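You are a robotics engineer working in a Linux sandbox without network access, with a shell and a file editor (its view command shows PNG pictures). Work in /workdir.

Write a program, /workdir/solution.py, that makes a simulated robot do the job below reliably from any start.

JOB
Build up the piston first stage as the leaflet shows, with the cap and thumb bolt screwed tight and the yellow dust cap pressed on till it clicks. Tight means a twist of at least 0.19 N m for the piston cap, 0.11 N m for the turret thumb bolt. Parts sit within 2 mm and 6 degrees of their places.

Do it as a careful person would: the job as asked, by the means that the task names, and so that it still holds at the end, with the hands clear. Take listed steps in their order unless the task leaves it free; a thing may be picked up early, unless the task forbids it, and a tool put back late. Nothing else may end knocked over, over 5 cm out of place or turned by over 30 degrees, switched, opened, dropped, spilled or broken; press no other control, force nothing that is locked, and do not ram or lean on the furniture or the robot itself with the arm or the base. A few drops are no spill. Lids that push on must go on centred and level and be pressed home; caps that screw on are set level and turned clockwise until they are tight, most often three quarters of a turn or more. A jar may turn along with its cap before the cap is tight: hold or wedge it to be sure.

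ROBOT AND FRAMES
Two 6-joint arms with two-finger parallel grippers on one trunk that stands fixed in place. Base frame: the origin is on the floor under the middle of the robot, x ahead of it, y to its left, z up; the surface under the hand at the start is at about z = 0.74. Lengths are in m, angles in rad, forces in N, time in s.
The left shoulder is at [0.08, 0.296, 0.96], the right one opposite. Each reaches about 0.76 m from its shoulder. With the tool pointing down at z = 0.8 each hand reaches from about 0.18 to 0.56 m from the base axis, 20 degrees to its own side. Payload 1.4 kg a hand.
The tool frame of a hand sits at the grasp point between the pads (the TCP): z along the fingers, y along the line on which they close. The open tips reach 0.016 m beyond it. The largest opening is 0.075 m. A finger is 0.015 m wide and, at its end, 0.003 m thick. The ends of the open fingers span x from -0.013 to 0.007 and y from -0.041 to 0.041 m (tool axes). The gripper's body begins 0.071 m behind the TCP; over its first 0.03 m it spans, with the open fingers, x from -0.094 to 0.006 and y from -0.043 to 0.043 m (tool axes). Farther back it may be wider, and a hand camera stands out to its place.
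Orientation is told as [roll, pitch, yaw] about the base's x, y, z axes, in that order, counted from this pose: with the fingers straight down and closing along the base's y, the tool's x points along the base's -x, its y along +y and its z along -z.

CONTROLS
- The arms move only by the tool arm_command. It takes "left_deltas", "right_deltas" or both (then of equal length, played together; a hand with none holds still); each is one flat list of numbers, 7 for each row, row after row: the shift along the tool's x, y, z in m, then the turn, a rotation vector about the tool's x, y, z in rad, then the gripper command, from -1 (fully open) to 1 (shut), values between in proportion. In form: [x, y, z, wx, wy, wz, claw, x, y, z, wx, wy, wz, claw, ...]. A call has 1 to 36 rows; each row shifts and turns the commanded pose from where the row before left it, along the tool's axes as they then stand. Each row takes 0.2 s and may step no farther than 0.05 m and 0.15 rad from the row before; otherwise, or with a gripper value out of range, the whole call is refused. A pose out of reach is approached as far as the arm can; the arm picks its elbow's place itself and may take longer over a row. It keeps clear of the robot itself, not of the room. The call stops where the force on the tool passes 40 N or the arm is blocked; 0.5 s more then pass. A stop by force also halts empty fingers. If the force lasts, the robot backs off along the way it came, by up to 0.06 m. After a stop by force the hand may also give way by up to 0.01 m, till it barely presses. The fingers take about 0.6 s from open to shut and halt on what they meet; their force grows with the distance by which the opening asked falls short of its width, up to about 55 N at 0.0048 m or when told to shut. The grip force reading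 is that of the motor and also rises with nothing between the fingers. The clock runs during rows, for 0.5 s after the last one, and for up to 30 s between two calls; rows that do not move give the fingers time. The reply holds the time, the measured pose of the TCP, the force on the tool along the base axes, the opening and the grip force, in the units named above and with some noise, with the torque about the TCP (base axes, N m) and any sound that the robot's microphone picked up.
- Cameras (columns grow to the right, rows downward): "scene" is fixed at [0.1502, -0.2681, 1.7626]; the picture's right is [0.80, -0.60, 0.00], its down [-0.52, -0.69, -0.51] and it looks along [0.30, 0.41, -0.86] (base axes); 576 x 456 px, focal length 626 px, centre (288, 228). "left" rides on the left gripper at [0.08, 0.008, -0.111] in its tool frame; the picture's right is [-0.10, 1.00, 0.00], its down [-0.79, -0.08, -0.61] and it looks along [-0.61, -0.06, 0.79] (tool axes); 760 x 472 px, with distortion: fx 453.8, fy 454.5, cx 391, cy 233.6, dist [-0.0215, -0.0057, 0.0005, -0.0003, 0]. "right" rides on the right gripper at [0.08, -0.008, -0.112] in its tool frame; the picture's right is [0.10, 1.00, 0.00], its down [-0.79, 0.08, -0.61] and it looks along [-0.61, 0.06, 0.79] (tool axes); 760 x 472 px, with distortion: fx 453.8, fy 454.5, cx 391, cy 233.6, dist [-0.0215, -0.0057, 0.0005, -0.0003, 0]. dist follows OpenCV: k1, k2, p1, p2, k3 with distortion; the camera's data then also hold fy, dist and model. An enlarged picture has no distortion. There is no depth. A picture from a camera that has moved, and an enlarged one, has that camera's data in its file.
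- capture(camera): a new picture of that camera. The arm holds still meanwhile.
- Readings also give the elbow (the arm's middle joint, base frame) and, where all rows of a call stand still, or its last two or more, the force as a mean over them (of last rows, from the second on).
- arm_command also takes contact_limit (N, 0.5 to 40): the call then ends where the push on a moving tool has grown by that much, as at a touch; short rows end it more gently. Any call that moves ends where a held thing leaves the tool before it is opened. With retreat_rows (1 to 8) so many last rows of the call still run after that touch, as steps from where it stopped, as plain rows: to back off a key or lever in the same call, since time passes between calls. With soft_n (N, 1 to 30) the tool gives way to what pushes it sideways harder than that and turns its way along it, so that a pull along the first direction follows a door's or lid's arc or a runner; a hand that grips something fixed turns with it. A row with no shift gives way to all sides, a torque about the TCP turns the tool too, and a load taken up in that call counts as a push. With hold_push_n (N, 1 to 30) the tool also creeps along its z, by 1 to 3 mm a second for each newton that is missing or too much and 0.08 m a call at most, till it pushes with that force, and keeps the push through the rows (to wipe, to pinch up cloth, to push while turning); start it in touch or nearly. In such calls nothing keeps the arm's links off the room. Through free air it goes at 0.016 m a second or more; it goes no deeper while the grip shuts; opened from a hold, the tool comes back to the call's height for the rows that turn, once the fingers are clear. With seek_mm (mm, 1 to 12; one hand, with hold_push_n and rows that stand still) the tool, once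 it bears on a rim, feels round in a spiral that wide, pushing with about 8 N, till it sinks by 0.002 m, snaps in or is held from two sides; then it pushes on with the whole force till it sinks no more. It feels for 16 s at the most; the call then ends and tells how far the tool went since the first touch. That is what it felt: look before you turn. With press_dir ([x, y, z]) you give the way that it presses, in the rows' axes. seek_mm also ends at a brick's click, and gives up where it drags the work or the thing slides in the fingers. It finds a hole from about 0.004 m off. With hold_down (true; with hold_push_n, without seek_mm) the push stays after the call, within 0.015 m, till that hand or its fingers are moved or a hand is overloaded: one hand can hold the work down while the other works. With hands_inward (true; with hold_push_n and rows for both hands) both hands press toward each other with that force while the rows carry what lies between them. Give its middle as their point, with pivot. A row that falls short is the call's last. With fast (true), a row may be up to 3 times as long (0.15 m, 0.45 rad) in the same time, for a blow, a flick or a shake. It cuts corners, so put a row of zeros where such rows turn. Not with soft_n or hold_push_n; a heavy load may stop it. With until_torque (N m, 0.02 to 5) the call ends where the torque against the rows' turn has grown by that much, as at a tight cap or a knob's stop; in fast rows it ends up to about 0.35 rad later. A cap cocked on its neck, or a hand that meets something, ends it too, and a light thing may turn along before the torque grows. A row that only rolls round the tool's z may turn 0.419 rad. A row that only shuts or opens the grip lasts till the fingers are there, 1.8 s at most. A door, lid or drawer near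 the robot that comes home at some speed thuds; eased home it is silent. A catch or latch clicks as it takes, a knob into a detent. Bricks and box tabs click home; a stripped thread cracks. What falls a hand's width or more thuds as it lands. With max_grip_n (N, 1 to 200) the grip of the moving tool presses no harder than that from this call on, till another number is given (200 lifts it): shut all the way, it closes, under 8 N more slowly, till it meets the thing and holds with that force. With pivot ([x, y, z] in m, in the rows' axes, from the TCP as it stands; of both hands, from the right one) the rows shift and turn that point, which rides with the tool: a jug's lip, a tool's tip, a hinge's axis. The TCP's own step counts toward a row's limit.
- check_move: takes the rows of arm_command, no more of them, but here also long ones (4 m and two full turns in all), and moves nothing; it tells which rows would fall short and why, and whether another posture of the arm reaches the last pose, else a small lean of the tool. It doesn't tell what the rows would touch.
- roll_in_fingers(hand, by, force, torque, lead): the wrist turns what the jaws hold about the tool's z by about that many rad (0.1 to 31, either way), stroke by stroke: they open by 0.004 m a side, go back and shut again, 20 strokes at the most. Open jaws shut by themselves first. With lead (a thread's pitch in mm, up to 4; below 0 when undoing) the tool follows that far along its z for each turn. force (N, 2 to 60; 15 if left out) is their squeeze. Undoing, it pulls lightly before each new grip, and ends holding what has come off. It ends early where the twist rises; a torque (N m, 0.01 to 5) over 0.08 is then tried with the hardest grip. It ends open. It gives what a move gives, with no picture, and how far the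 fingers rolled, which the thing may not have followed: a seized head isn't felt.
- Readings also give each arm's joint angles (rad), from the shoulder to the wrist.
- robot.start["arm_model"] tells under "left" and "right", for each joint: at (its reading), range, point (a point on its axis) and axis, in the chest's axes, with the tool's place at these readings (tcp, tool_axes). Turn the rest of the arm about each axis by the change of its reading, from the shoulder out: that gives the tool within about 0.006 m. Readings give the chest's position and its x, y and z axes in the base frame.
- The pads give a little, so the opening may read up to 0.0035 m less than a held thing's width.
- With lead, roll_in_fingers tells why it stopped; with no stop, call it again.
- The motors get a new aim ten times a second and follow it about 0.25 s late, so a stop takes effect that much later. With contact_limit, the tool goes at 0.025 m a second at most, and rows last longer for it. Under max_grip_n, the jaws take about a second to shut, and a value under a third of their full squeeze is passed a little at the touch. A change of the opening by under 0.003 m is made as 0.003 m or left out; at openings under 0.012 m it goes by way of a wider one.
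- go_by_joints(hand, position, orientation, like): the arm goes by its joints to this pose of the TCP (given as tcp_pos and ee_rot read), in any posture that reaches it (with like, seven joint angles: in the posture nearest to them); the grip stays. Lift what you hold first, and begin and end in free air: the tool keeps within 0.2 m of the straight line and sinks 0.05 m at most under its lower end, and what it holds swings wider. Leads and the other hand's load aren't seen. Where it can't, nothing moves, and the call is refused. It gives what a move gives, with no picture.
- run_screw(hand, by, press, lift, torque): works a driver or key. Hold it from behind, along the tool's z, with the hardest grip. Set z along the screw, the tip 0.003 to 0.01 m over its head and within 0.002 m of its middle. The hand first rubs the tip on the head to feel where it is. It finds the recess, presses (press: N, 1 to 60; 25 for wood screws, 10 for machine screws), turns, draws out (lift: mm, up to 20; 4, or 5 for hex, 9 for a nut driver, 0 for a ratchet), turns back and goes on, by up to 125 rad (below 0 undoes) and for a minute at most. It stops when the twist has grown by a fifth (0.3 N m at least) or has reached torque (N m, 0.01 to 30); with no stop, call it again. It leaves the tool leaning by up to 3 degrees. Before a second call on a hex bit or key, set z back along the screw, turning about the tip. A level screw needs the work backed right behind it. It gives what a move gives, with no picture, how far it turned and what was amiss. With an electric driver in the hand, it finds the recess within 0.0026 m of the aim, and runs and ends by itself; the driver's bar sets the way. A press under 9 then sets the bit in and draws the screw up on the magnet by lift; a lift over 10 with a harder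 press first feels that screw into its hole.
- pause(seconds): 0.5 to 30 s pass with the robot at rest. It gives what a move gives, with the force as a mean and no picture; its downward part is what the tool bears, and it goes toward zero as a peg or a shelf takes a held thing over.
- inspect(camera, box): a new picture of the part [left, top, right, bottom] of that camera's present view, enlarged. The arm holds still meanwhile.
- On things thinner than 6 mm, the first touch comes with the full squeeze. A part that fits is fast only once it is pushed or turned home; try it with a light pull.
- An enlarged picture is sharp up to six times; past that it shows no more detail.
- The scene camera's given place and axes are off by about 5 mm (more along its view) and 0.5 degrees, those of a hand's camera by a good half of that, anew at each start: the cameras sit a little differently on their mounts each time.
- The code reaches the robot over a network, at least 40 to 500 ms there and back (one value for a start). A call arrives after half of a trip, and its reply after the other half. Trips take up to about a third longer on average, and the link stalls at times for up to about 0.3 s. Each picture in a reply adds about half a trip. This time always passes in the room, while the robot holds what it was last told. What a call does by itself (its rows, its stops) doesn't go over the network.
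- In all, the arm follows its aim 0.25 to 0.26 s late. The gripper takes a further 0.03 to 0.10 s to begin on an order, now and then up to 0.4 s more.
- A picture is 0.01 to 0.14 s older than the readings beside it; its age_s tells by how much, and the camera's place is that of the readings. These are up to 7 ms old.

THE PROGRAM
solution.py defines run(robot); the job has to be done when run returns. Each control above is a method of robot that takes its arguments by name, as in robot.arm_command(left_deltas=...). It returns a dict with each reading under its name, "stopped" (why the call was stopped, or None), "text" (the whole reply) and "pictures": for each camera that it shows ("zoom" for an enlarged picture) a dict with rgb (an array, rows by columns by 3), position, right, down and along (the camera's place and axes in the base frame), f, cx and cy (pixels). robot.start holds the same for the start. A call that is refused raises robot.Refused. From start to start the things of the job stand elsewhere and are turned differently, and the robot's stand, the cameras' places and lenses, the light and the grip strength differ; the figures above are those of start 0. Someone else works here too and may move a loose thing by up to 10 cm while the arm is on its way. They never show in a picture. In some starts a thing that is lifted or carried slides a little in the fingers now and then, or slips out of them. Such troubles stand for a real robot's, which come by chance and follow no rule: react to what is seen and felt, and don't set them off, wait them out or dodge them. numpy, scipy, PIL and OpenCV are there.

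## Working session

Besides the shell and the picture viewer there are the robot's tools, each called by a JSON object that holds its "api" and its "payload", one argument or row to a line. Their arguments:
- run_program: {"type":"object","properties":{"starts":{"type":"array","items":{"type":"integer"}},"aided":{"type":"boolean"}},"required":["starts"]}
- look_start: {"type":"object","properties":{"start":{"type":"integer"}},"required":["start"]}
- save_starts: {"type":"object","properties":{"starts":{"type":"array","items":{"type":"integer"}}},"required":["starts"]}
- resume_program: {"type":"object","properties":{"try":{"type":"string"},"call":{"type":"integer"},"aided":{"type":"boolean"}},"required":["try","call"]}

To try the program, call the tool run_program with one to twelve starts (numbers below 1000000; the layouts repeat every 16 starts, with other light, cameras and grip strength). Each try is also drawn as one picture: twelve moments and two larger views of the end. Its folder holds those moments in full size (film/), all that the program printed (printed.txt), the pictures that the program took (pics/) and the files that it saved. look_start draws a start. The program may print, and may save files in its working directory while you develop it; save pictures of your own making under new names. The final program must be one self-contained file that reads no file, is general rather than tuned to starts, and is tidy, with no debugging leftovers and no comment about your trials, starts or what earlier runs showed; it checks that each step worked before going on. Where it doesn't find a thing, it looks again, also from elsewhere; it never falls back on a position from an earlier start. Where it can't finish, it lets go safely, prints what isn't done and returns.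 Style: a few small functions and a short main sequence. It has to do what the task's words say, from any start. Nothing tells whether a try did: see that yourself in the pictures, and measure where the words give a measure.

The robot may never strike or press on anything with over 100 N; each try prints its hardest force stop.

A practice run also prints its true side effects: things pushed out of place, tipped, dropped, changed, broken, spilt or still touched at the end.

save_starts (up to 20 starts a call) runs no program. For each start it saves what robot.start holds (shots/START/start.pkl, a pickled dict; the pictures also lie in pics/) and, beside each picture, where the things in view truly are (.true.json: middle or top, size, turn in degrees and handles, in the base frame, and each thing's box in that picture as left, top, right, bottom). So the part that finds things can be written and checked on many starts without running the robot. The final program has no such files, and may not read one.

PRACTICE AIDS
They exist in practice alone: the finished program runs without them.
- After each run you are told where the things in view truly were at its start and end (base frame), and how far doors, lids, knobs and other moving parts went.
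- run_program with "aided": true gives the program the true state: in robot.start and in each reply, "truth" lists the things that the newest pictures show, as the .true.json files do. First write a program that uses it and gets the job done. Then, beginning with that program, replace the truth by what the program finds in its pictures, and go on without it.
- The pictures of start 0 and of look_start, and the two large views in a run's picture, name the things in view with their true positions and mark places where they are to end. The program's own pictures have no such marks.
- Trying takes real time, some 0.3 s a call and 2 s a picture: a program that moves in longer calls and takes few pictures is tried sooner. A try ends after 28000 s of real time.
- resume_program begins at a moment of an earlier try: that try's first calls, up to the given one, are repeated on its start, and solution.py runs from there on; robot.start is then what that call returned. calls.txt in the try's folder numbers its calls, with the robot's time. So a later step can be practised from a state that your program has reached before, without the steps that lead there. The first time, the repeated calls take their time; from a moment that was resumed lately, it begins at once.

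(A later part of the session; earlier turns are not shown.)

View /workdir/all_scene.png

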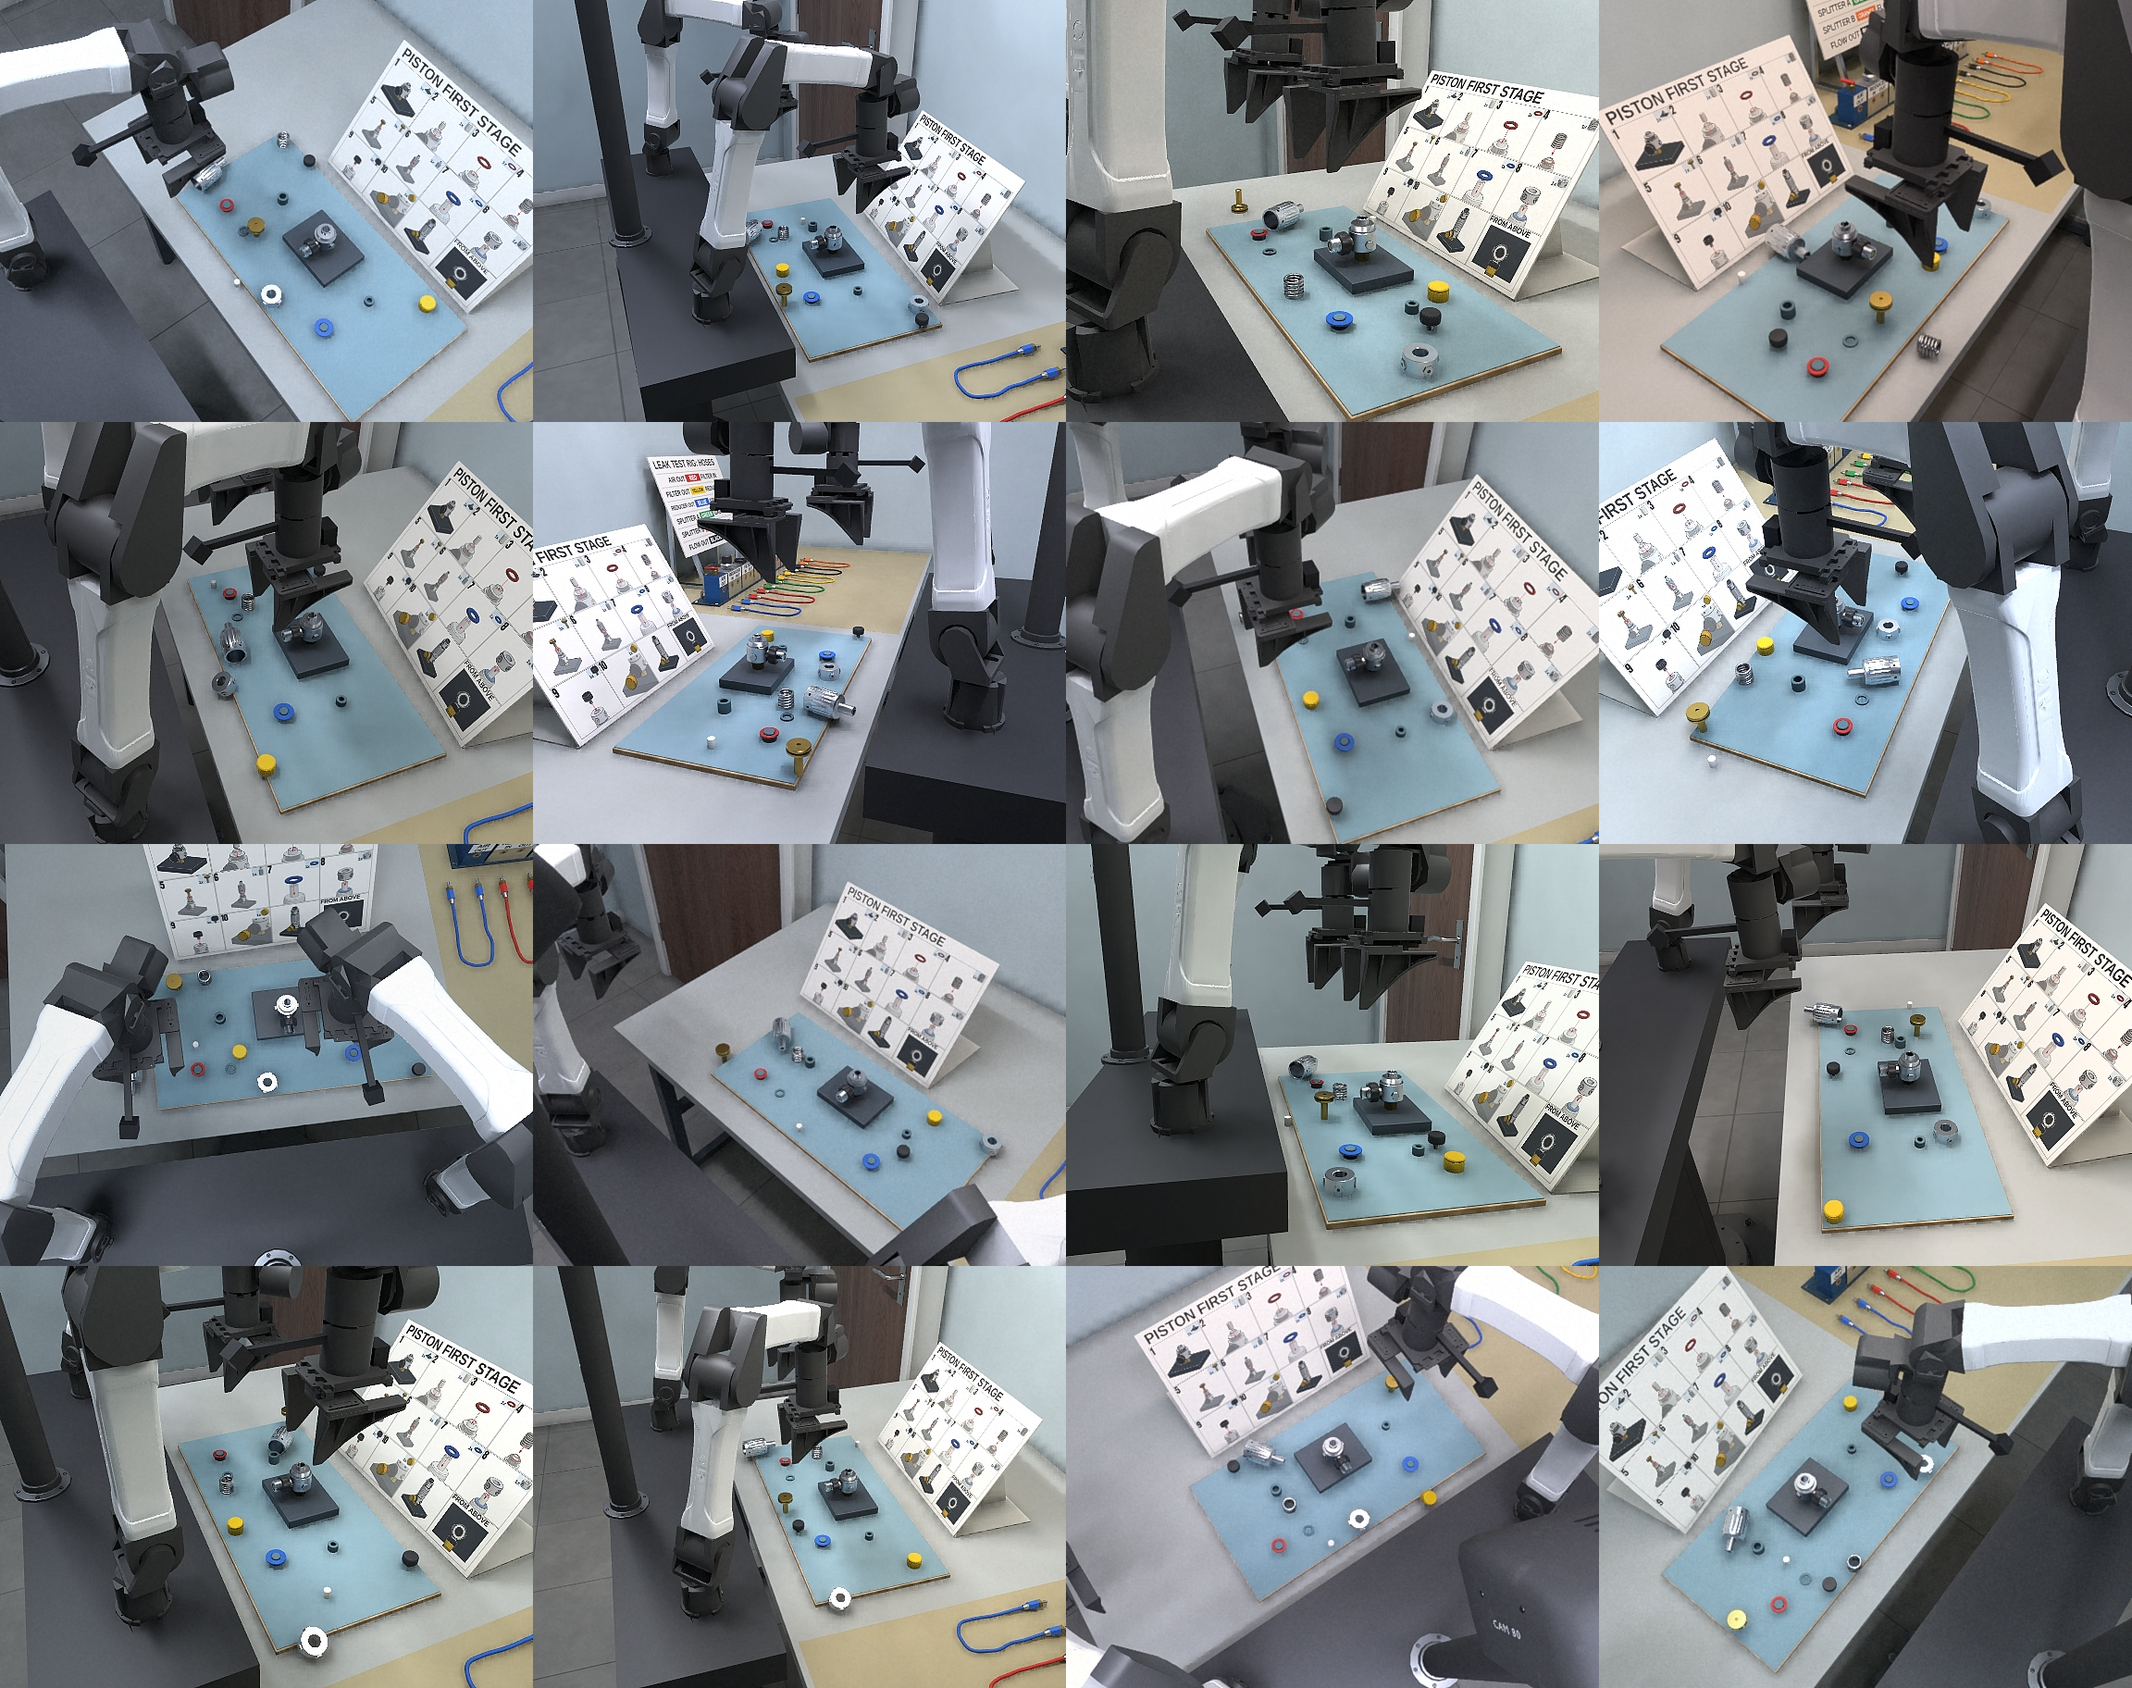

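```bash
cd /workdir; cat > solution.py <<'EOF'
import numpy as np
def run(robot):
    boxes = [[335,60,576,330],[370,90,450,160],[410,100,490,170],[460,105,540,175],[500,110,576,185],
             [350,135,430,205],[390,145,470,215],[435,155,515,225],[485,165,565,235],
             [335,185,415,255],[375,195,455,265],[420,210,500,280],[465,225,545,305],
             [260,220,360,310],[200,195,280,255],[160,190,220,240],[220,280,280,330],[330,290,430,420],[260,320,330,370]]
    for b in boxes:
        r = robot.inspect(camera="scene", box=b)
        print(r["text"][:300], {k:(v.shape if k=="rgb" else v) for k,v in r["pictures"]["zoom"].items()})
EOF
```

```text
(no output)
```

{"api": "run_program", "payload": {
  "starts": [2],
  "aided": true
}}

```text
start 2: the program ran to its end; ended at 2 s after 19 calls; force stops 0; side effects: none; picture: runs/002_start2/film.png
truly, at the start (base frame, m): valve seat middle [0.539, 0.128, 0.759], turned 127.0 degrees; spring shim middle [0.335, 0.16, 0.761], turned -90.0 degrees; main spring middle [0.31, -0.056, 0.765], turned -171.0 degrees; piston middle [0.356, 0.339, 0.762], turned 124.0 degrees; swivel washer middle [0.33, -0.155, 0.761], turned -90.0 degrees; port turret middle [0.368, -0.274, 0.762], turned 174.0 degrees; piston cap middle [0.4, 0.198, 0.772], turned 25.0 degrees; turret thumb bolt middle [0.426, -0.211, 0.763], turned -106.0 degrees; inlet dust cap middle [0.482, -0.15, 0.761], turned -59.0 degrees; first stage body middle [0.43, -0.03, 0.794], turned -90.0 degrees; first stage job board middle [0.405, -0.03, 0.755], turned -90.0 degrees; first stage leaflet middle [0.673, 0.021, 0.873], turned -89.0 degrees
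truly, at the end (base frame, m): valve seat middle [0.539, 0.128, 0.759], turned 127.0 degrees; spring shim middle [0.335, 0.16, 0.761], turned -90.0 degrees; main spring middle [0.31, -0.056, 0.765], turned -171.0 degrees; piston middle [0.356, 0.339, 0.762], turned 124.0 degrees; swivel washer middle [0.33, -0.155, 0.761], turned -90.0 degrees; port turret middle [0.368, -0.274, 0.762], turned 174.0 degrees; piston cap middle [0.4, 0.198, 0.772], turned 25.0 degrees; turret thumb bolt middle [0.426, -0.211, 0.763], turned -106.0 degrees; inlet dust cap middle [0.482, -0.15, 0.761], turned -59.0 degrees; first stage body middle [0.43, -0.03, 0.794], turned -90.0 degrees; first stage job board middle [0.405, -0.03, 0.755], turned -90.0 degrees; first stage leaflet middle [0.673, 0.021, 0.873], turned -89.0 degrees
 'cy': 215.0, 'age_s': 0.1, 'rgb': (456, 576, 3)}
6.51 times; it has an f, cx and cy of its own {'position': array([ 0.0441, -0.7177,  1.1325]), 'right': array([ 0.8969, -0.4422,  0.    ]), 'down': array([-0.1517, -0.3077, -0.9393]), 'along': array([ 0.4153,  0.8425, -0.3431]), 'f': 4080.7, 'cx': -832.5, 'cy': 117.3, 'age_s': 0.076, 'rgb': (456, 576, 3)}
5.70 times; it has an f, cx and cy of its own {'position': array([ 0.0441, -0.7177,  1.1325]), 'right': array([ 0.8969, -0.4422,  0.    ]), 'down': array([-0.1517, -0.3077, -0.9393]), 'along': array([ 0.4153,  0.8425, -0.3431]), 'f': 3570.6, 'cx': -948.9, 'cy': 17.1, 'age_s': 0.076, 'rgb': (456, 576, 3)}
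5.07 times; it has an f, cx and cy of its own {'position': array([ 0.0441, -0.7177,  1.1325]), 'right': array([ 0.8969, -0.4422,  0.    ]), 'down': array([-0.1517, -0.3077, -0.9393]), 'along': array([ 0.4153,  0.8425, -0.3431]), 'f': 3173.9, 'cx': 176.5, 'cy': 40.5, 'age_s': 0.1, 'rgb': (456, 576, 3)}
7.20 times; it has an f, cx and cy of its own {'position': array([ 0.0441, -0.7177,  1.1325]), 'right': array([ 0.8969, -0.4422,  0.    ]), 'down': array([-0.1517, -0.3077, -0.9393]), 'along': array([ 0.4153,  0.8425, -0.3431]), 'f': 4510.3, 'cx': 633.6, 'cy': 249.6, 'age_s': 0.099, 'rgb': (456, 576, 3)}
9.12 times; it has an f, cx and cy of its own {'position': array([ 0.0441, -0.7177,  1.1325]), 'right': array([ 0.8969, -0.4422,  0.    ]), 'down': array([-0.1517, -0.3077, -0.9393]), 'along': array([ 0.4153,  0.8425, -0.3431]), 'f': 5713.0, 'cx': 1181.8, 'cy': 346.6, 'age_s': 0.099, 'rgb': (456, 576, 3)}
9.12 times; it has an f, cx and cy of its own {'position': array([ 0.0441, -0.7177,  1.1325]), 'right': array([ 0.8969, -0.4422,  0.    ]), 'down': array([-0.1517, -0.3077, -0.9393]), 'along': array([ 0.4153,  0.8425, -0.3431]), 'f': 5713.0, 'cx': 634.6, 'cy': -474.2, 'age_s': 0.099, 'rgb': (456, 576, 3)}
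3.51 times; it has an f, cx and cy of its own {'position': array([ 0.0441, -0.7177,  1.1325]), 'right': array([ 0.8969, -0.4422,  0.    ]), 'down': array([-0.1517, -0.3077, -0.9393]), 'along': array([ 0.4153,  0.8425, -0.3431]), 'f': 2197.3, 'cx': -34.7, 'cy': -217.5, 'age_s': 0.099, 'rgb': (456, 576, 3)}
8.23 times; it has an f, cx and cy of its own {'position': array([ 0.0441, -0.7177,  1.1325]), 'right': array([ 0.8969, -0.4422,  0.    ]), 'down': array([-0.1517, -0.3077, -0.9393]), 'along': array([ 0.4153,  0.8425, -0.3431]), 'f': 5154.6, 'cx': 230.4, 'cy': -734.7, 'age_s': 0.089, 'rgb': (456, 576, 3)}
```

```bash
cd /workdir; ls -R runs/002_start2 | head -80; cat runs/002_start2/calls.txt | head; cat > montage.py <<'EOF'
import sys
from PIL import Image, ImageDraw
def montage(files, out, cols=3, scale=1.0, label=True):
    ims=[Image.open(f).convert('RGB') for f in files]
    w=int(max(i.width for i in ims)*scale); h=int(max(i.height for i in ims)*scale)
    rows=(len(ims)+cols-1)//cols
    W=Image.new('RGB',(w*cols,h*rows))
    for k,i in enumerate(ims):
        if scale!=1: i=i.resize((int(i.width*scale),int(i.height*scale)),Image.LANCZOS)
        if label: ImageDraw.Draw(i).text((3,3),files[k].split('/')[-1],fill=(255,0,0))
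        W.paste(i,((k%cols)*w,(k//cols)*h))
    W.save(out)
if __name__=='__main__':
    montage(sys.argv[4:], sys.argv[1], int(sys.argv[2]), float(sys.argv[3]))
EOF
python3 montage.py m.png 3 1 $(ls runs/002_start2/pics/*zoom*.png | head -13 | tail -12)
```

```text
runs/002_start2:
calls.txt
film
film.png
pics
printed.txt
solution.py

runs/002_start2/film:
00_0s.png
01_0s.png
02_0s.png
03_0s.png
04_0s.png
05_0s.png
06_2s.png
07_2s.png
08_2s.png
09_2s.png
10_2s.png
11_2s.png

runs/002_start2/pics:
000_left.json
000_left.png
000_right.json
000_right.png
000_scene.json
000_scene.png
001_zoom.json
001_zoom.png
002_zoom.json
002_zoom.png
003_zoom.json
003_zoom.png
004_zoom.json
004_zoom.png
005_zoom.json
005_zoom.png
006_zoom.json
006_zoom.png
007_zoom.json
007_zoom.png
008_zoom.json
008_zoom.png
009_zoom.json
009_zoom.png
010_zoom.json
010_zoom.png
011_zoom.json
011_zoom.png
012_zoom.json
012_zoom.png
013_zoom.json
013_zoom.png
014_zoom.json
014_zoom.png
015_zoom.json
015_zoom.png
016_zoom.json
016_zoom.png
017_zoom.json
017_zoom.png
018_zoom.json
018_zoom.png
019_zoom.json
019_zoom.png
1 0.1 s inspect
2 0.2 s inspect
3 0.3 s inspect
4 0.4 s inspect
5 0.5 s inspect
6 0.6 s inspect
7 0.7 s inspect
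8 0.8 s inspect
9 0.9 s inspect
10 1.0 s inspect
```

View /workdir/m.png

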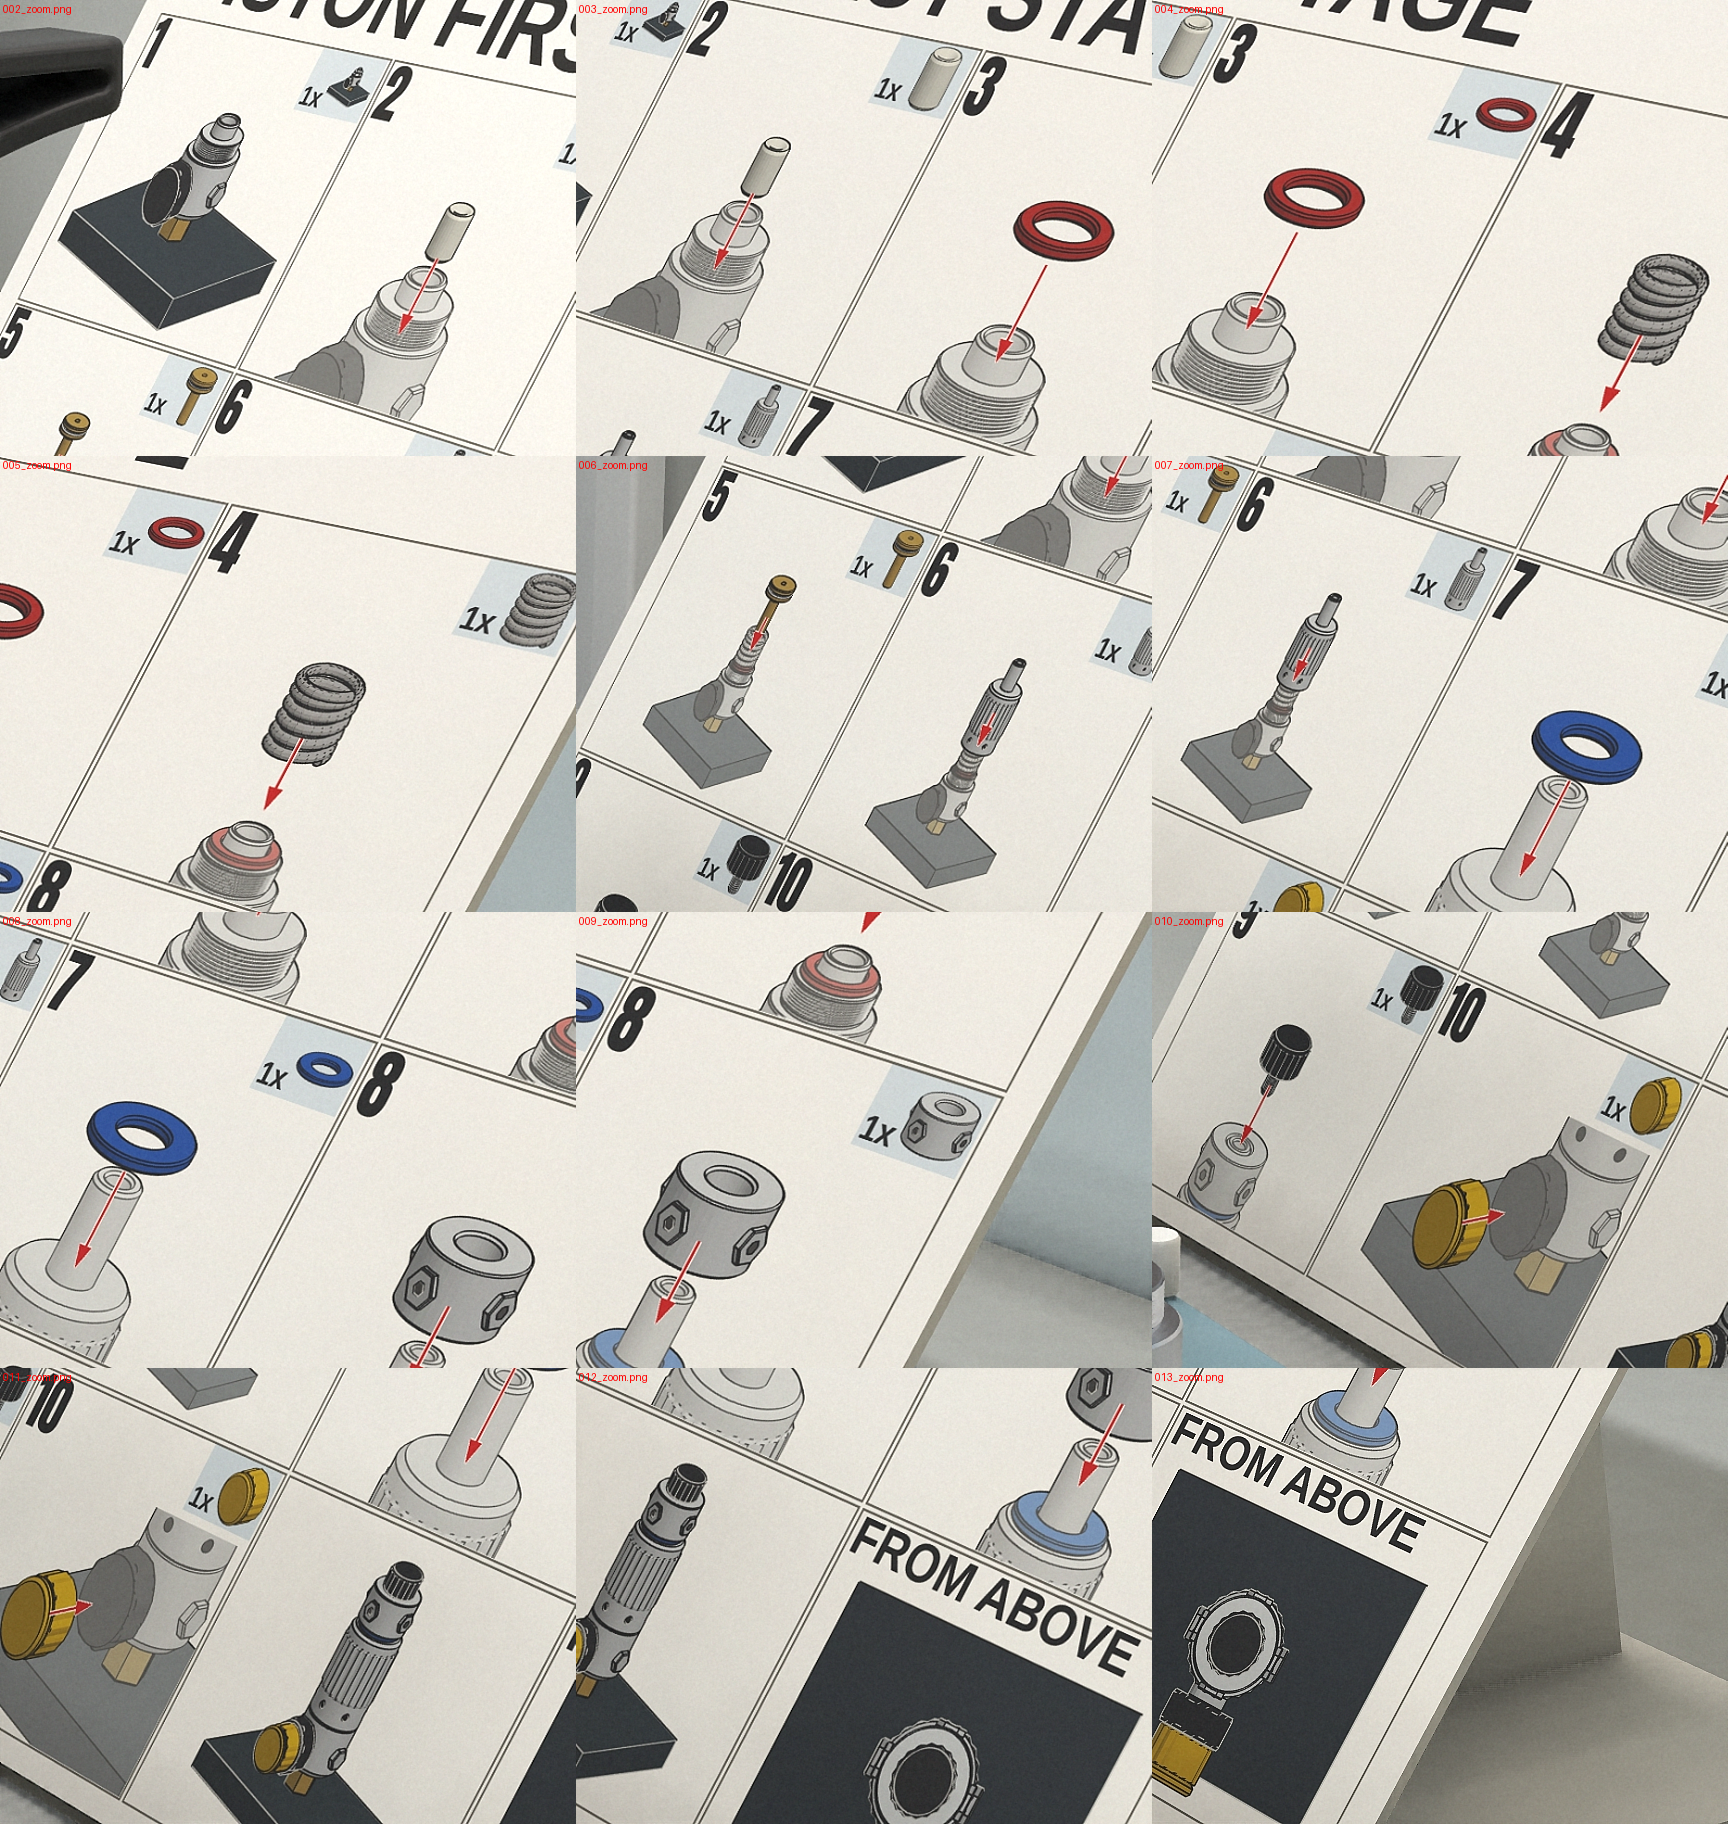

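```bash
cd /workdir; python3 montage.py m.png 3 1 $(ls runs/002_start2/pics/*zoom*.png | tail -6)
```

```text
(no output)
```

View /workdir/m.png

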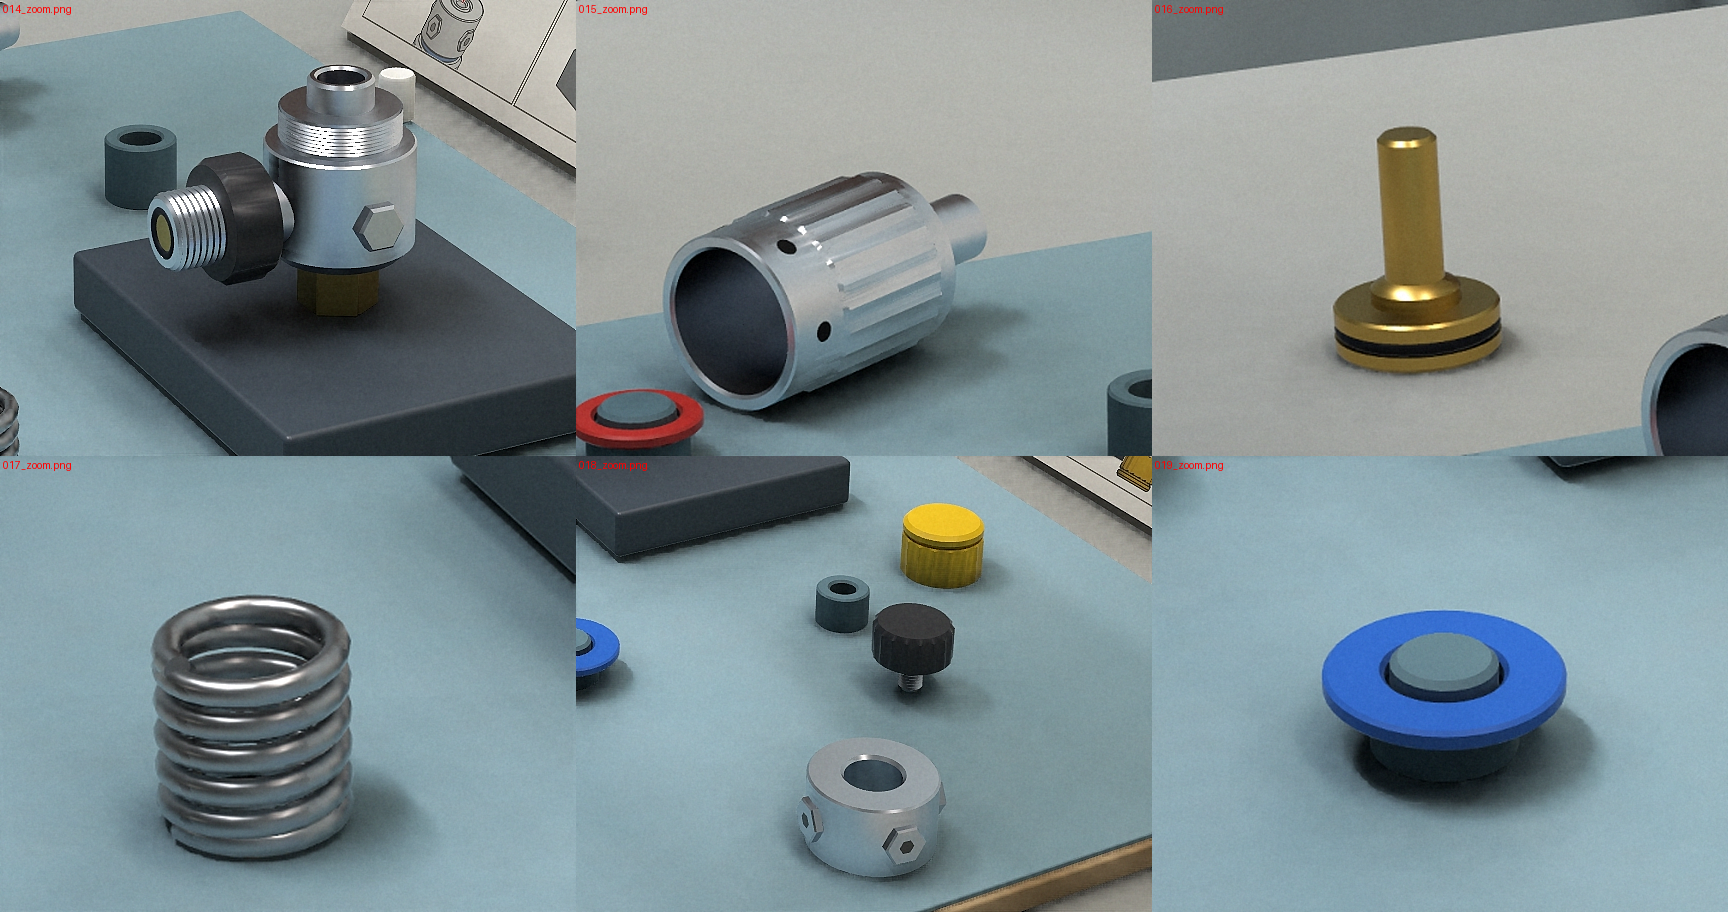

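View /workdir/runs/002_start2/film.png

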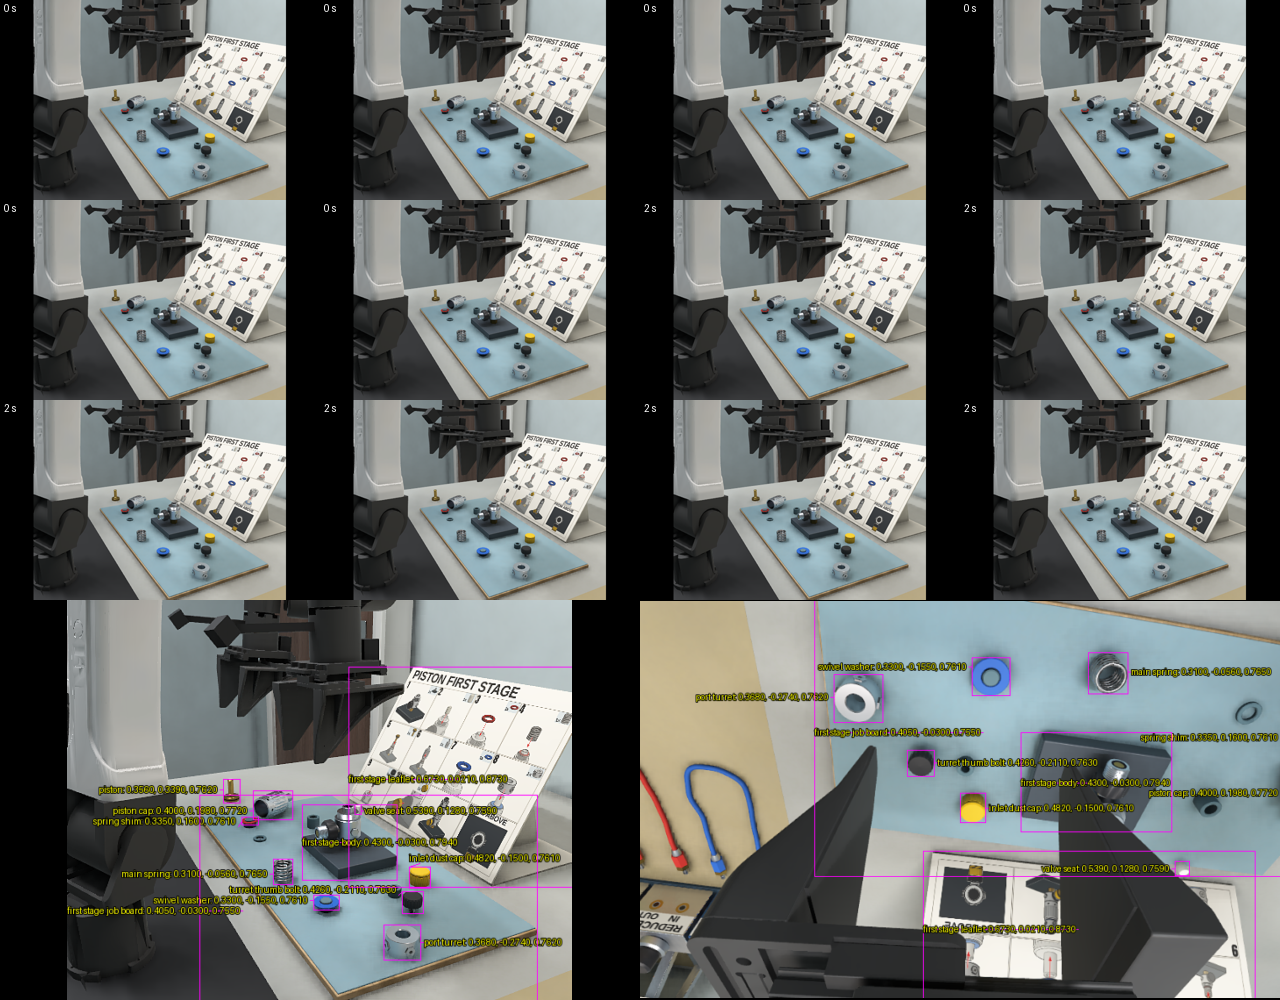

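```bash
cd /workdir; cat > solution.py <<'EOF'
import numpy as np, time, pickle
from scipy.spatial.transform import Rotation as Rot
R0=np.diag([-1.,1,-1])
def pose(r,h):
    return np.array(r[h+'_tcp_pos']), Rot.from_euler('xyz',r[h+'_ee_rot']).as_matrix()@R0
def run(robot):
    h='left'
    p,R=pose(robot.start,h)
    cmd=[p,R]
    def go(p,R,g=-1,n=None,tail=0,**kw):
        p=np.array(p)
        d=p-cmd[0]; w=Rot.from_matrix(cmd[1].T@R).as_rotvec()
        n=n or max(1,int(np.ceil(max(np.linalg.norm(d)/0.03,np.linalg.norm(w)/0.12))))
        rows=[];Rc=cmd[1]
        for i in range(n):
            rows+=list(Rc.T@d/n)+list(w/n)+[g]
            Rc=Rc@Rot.from_rotvec(w/n).as_matrix()
        rows+=[0,0,0,0,0,0,g]*tail
        t=time.time()
        r=robot.arm_command(left_deltas=[float(x) for x in rows],**kw)
        cmd[0]=p;cmd[1]=R
        pm,Rm=pose(r,h)
        print('cmd',p.round(4),'err mm',((pm-p)*1000).round(1),'deg',np.degrees(Rot.from_matrix(Rm@R.T).as_rotvec()).round(2),'F',r[h+'_wrist_force'],r[h+'_wrist_torque'],'q',r[h+'_joint angles'],r['stopped'],list(r['pictures']),'t',r['time_s'],round(time.time()-t,1))
        return r
    r=go([0.43,-0.03,0.89],R0)
    print(r['text']); print(r.keys()); print(r['truth'])
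    print(robot.check_move(left_deltas=[0,0,0,0,0,0,-1])['text'])
    print(robot.check_move(left_deltas=[-0.3,0,0,0,0,0,-1])['text'])
    go(cmd[0],R0);go(cmd[0],R0,tail=4)
    robot.inspect(camera='left',box=[300,120,480,300])
    for ax in range(3):
        for s in [1,1,1,1,1,-1,-1,-1,-1,-1]:
            d=np.zeros(3);d[ax]=s*0.002
            go(cmd[0]+d,R0)
    for g in [-0.5,0,0.5,1]:
        r=go(cmd[0],R0,g=g,tail=2); print(r['left_grip_width'],r['left_finger_force'])
        robot.capture(camera='left')
EOF
```

```text
(no output)
```

{"api": "run_program", "payload": {
  "starts": [2],
  "aided": true
}}

```text
start 2: the program ran to its end; ended at 34 s after 44 calls; force stops 0; side effects: none; picture: runs/003_start2/film.png
truly, at the start (base frame, m): valve seat middle [0.539, 0.128, 0.759], turned 127.0 degrees; spring shim middle [0.335, 0.16, 0.761], turned -90.0 degrees; main spring middle [0.31, -0.056, 0.765], turned -171.0 degrees; piston middle [0.356, 0.339, 0.762], turned 124.0 degrees; swivel washer middle [0.33, -0.155, 0.761], turned -90.0 degrees; port turret middle [0.368, -0.274, 0.762], turned 174.0 degrees; piston cap middle [0.4, 0.198, 0.772], turned 25.0 degrees; turret thumb bolt middle [0.426, -0.211, 0.763], turned -106.0 degrees; inlet dust cap middle [0.482, -0.15, 0.761], turned -59.0 degrees; first stage body middle [0.43, -0.03, 0.794], turned -90.0 degrees; first stage job board middle [0.405, -0.03, 0.755], turned -90.0 degrees; first stage leaflet middle [0.673, 0.021, 0.873], turned -89.0 degrees
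truly, at the end (base frame, m): valve seat middle [0.539, 0.128, 0.759], turned 127.0 degrees; spring shim middle [0.335, 0.16, 0.761], turned -90.0 degrees; main spring middle [0.31, -0.056, 0.765], turned -171.0 degrees; piston middle [0.356, 0.339, 0.762], turned 124.0 degrees; swivel washer middle [0.33, -0.155, 0.761], turned -90.0 degrees; port turret middle [0.368, -0.274, 0.762], turned 174.0 degrees; piston cap middle [0.4, 0.198, 0.772], turned 25.0 degrees; turret thumb bolt middle [0.426, -0.211, 0.763], turned -106.0 degrees; inlet dust cap middle [0.482, -0.15, 0.761], turned -59.0 degrees; first stage body middle [0.43, -0.03, 0.794], turned -90.0 degrees; first stage job board middle [0.405, -0.03, 0.755], turned -90.0 degrees; first stage leaflet middle [0.673, 0.021, 0.873], turned -89.0 degrees
2] q [0.654, 0.981, 0.0, 0.656, 1.389, 1.559, 0.651] None [] t 21.0 1.1
cmd [ 0.43  -0.03   0.894] err mm [-5.5 14.  14.7] deg [-4.7  -4.98 -0.32] F [-3.6, 3.0, -2.3] [-0.19, -0.22, -0.05] q [0.654, 0.981, 0.0, 0.653, 1.388, 1.559, 0.651] None [] t 21.8 1.3
cmd [ 0.43  -0.03   0.896] err mm [-4.7 13.6 14.2] deg [-4.93 -5.26 -0.34] F [-2.9, 3.1, -1.6] [-0.21, -0.23, 0.01] q [0.654, 0.981, 0.0, 0.649, 1.388, 1.559, 0.651] None [] t 22.6 2.3
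cmd [ 0.43  -0.03   0.898] err mm [-2.4 11.6 15.8] deg [-5.38 -6.01 -0.28] F [-5.1, 3.3, -2.3] [-0.21, -0.24, 0.0] q [0.654, 0.979, 0.0, 0.637, 1.386, 1.559, 0.651] None [] t 23.3 1.1
cmd [ 0.43 -0.03  0.9 ] err mm [ 2.5  7.9 16.3] deg [-6.29 -7.1  -0.28] F [-1.2, 1.3, -0.6] [-0.22, -0.27, -0.02] q [0.654, 0.988, 0.0, 0.611, 1.379, 1.559, 0.651] None [] t 24.1 1.2
cmd [ 0.43  -0.03   0.898] err mm [ 1.   8.8 15.5] deg [-5.89 -6.58 -0.34] F [0.1, 0.8, 0.2] [-0.24, -0.28, -0.01] q [0.656, 0.993, 0.0, 0.611, 1.384, 1.559, 0.651] None [] t 24.9 1.1
cmd [ 0.43  -0.03   0.896] err mm [-1.  10.3 13.3] deg [-5.32 -5.78 -0.27] F [-1.4, 1.9, -0.4] [-0.21, -0.27, 0.01] q [0.654, 0.995, 0.0, 0.625, 1.386, 1.559, 0.651] None [] t 25.7 1.1
cmd [ 0.43  -0.03   0.894] err mm [-5.1 13.2  9.6] deg [-4.36 -4.69 -0.29] F [2.8, -1.4, -0.1] [-0.22, -0.17, 0.0] q [0.656, 0.998, 0.0, 0.642, 1.389, 1.559, 0.651] None [] t 26.4 1.3
cmd [ 0.43  -0.03   0.892] err mm [-5.3 13.6 10.7] deg [-4.3  -4.58 -0.29] F [1.2, -0.7, -0.1] [-0.16, -0.21, -0.05] q [0.654, 0.998, 0.0, 0.644, 1.389, 1.559, 0.651] None [] t 27.2 1.4
cmd [ 0.43 -0.03  0.89] err mm [-8.9 16.4  6.9] deg [-3.5  -3.49 -0.28] F [2.3, -1.6, -0.5] [-0.16, -0.15, -0.07] q [0.654, 1.002, 0.0, 0.661, 1.393, 1.559, 0.651] None [] t 28.0 1.7
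cmd [ 0.43 -0.03  0.89] err mm [-9.3 17.1  6.2] deg [-3.21 -3.37 -0.32] F [1.6, -1.1, 0.4] [-0.14, -0.16, -0.01] q [0.656, 1.004, 0.0, 0.663, 1.395, 1.562, 0.651] None [] t 29.4 2.7
0.056 0.0
cmd [ 0.43 -0.03  0.89] err mm [-9.5 17.   6.1] deg [-3.33 -3.32 -0.33] F [0.1, 0.0, -1.7] [-0.17, -0.12, -0.01] q [0.656, 1.002, 0.0, 0.668, 1.391, 1.56, 0.651] None [] t 30.9 2.1
0.038 0.1
cmd [ 0.43 -0.03  0.89] err mm [-10.7  18.    4.3] deg [-3.04 -2.92 -0.08] F [3.2, -1.4, 0.2] [-0.12, -0.17, 0.01] q [0.654, 1.004, 0.0, 0.672, 1.395, 1.56, 0.654] None [] t 32.3 2.0
0.019 0.1
cmd [ 0.43 -0.03  0.89] err mm [-10.9  17.9   4.3] deg [-3.04 -2.92 -0.08] F [2.7, -1.8, 0.7] [-0.15, -0.12, 0.02] q [0.656, 1.004, 0.0, 0.672, 1.395, 1.56, 0.654] None [] t 33.8 1.9
0.0 44.5
```

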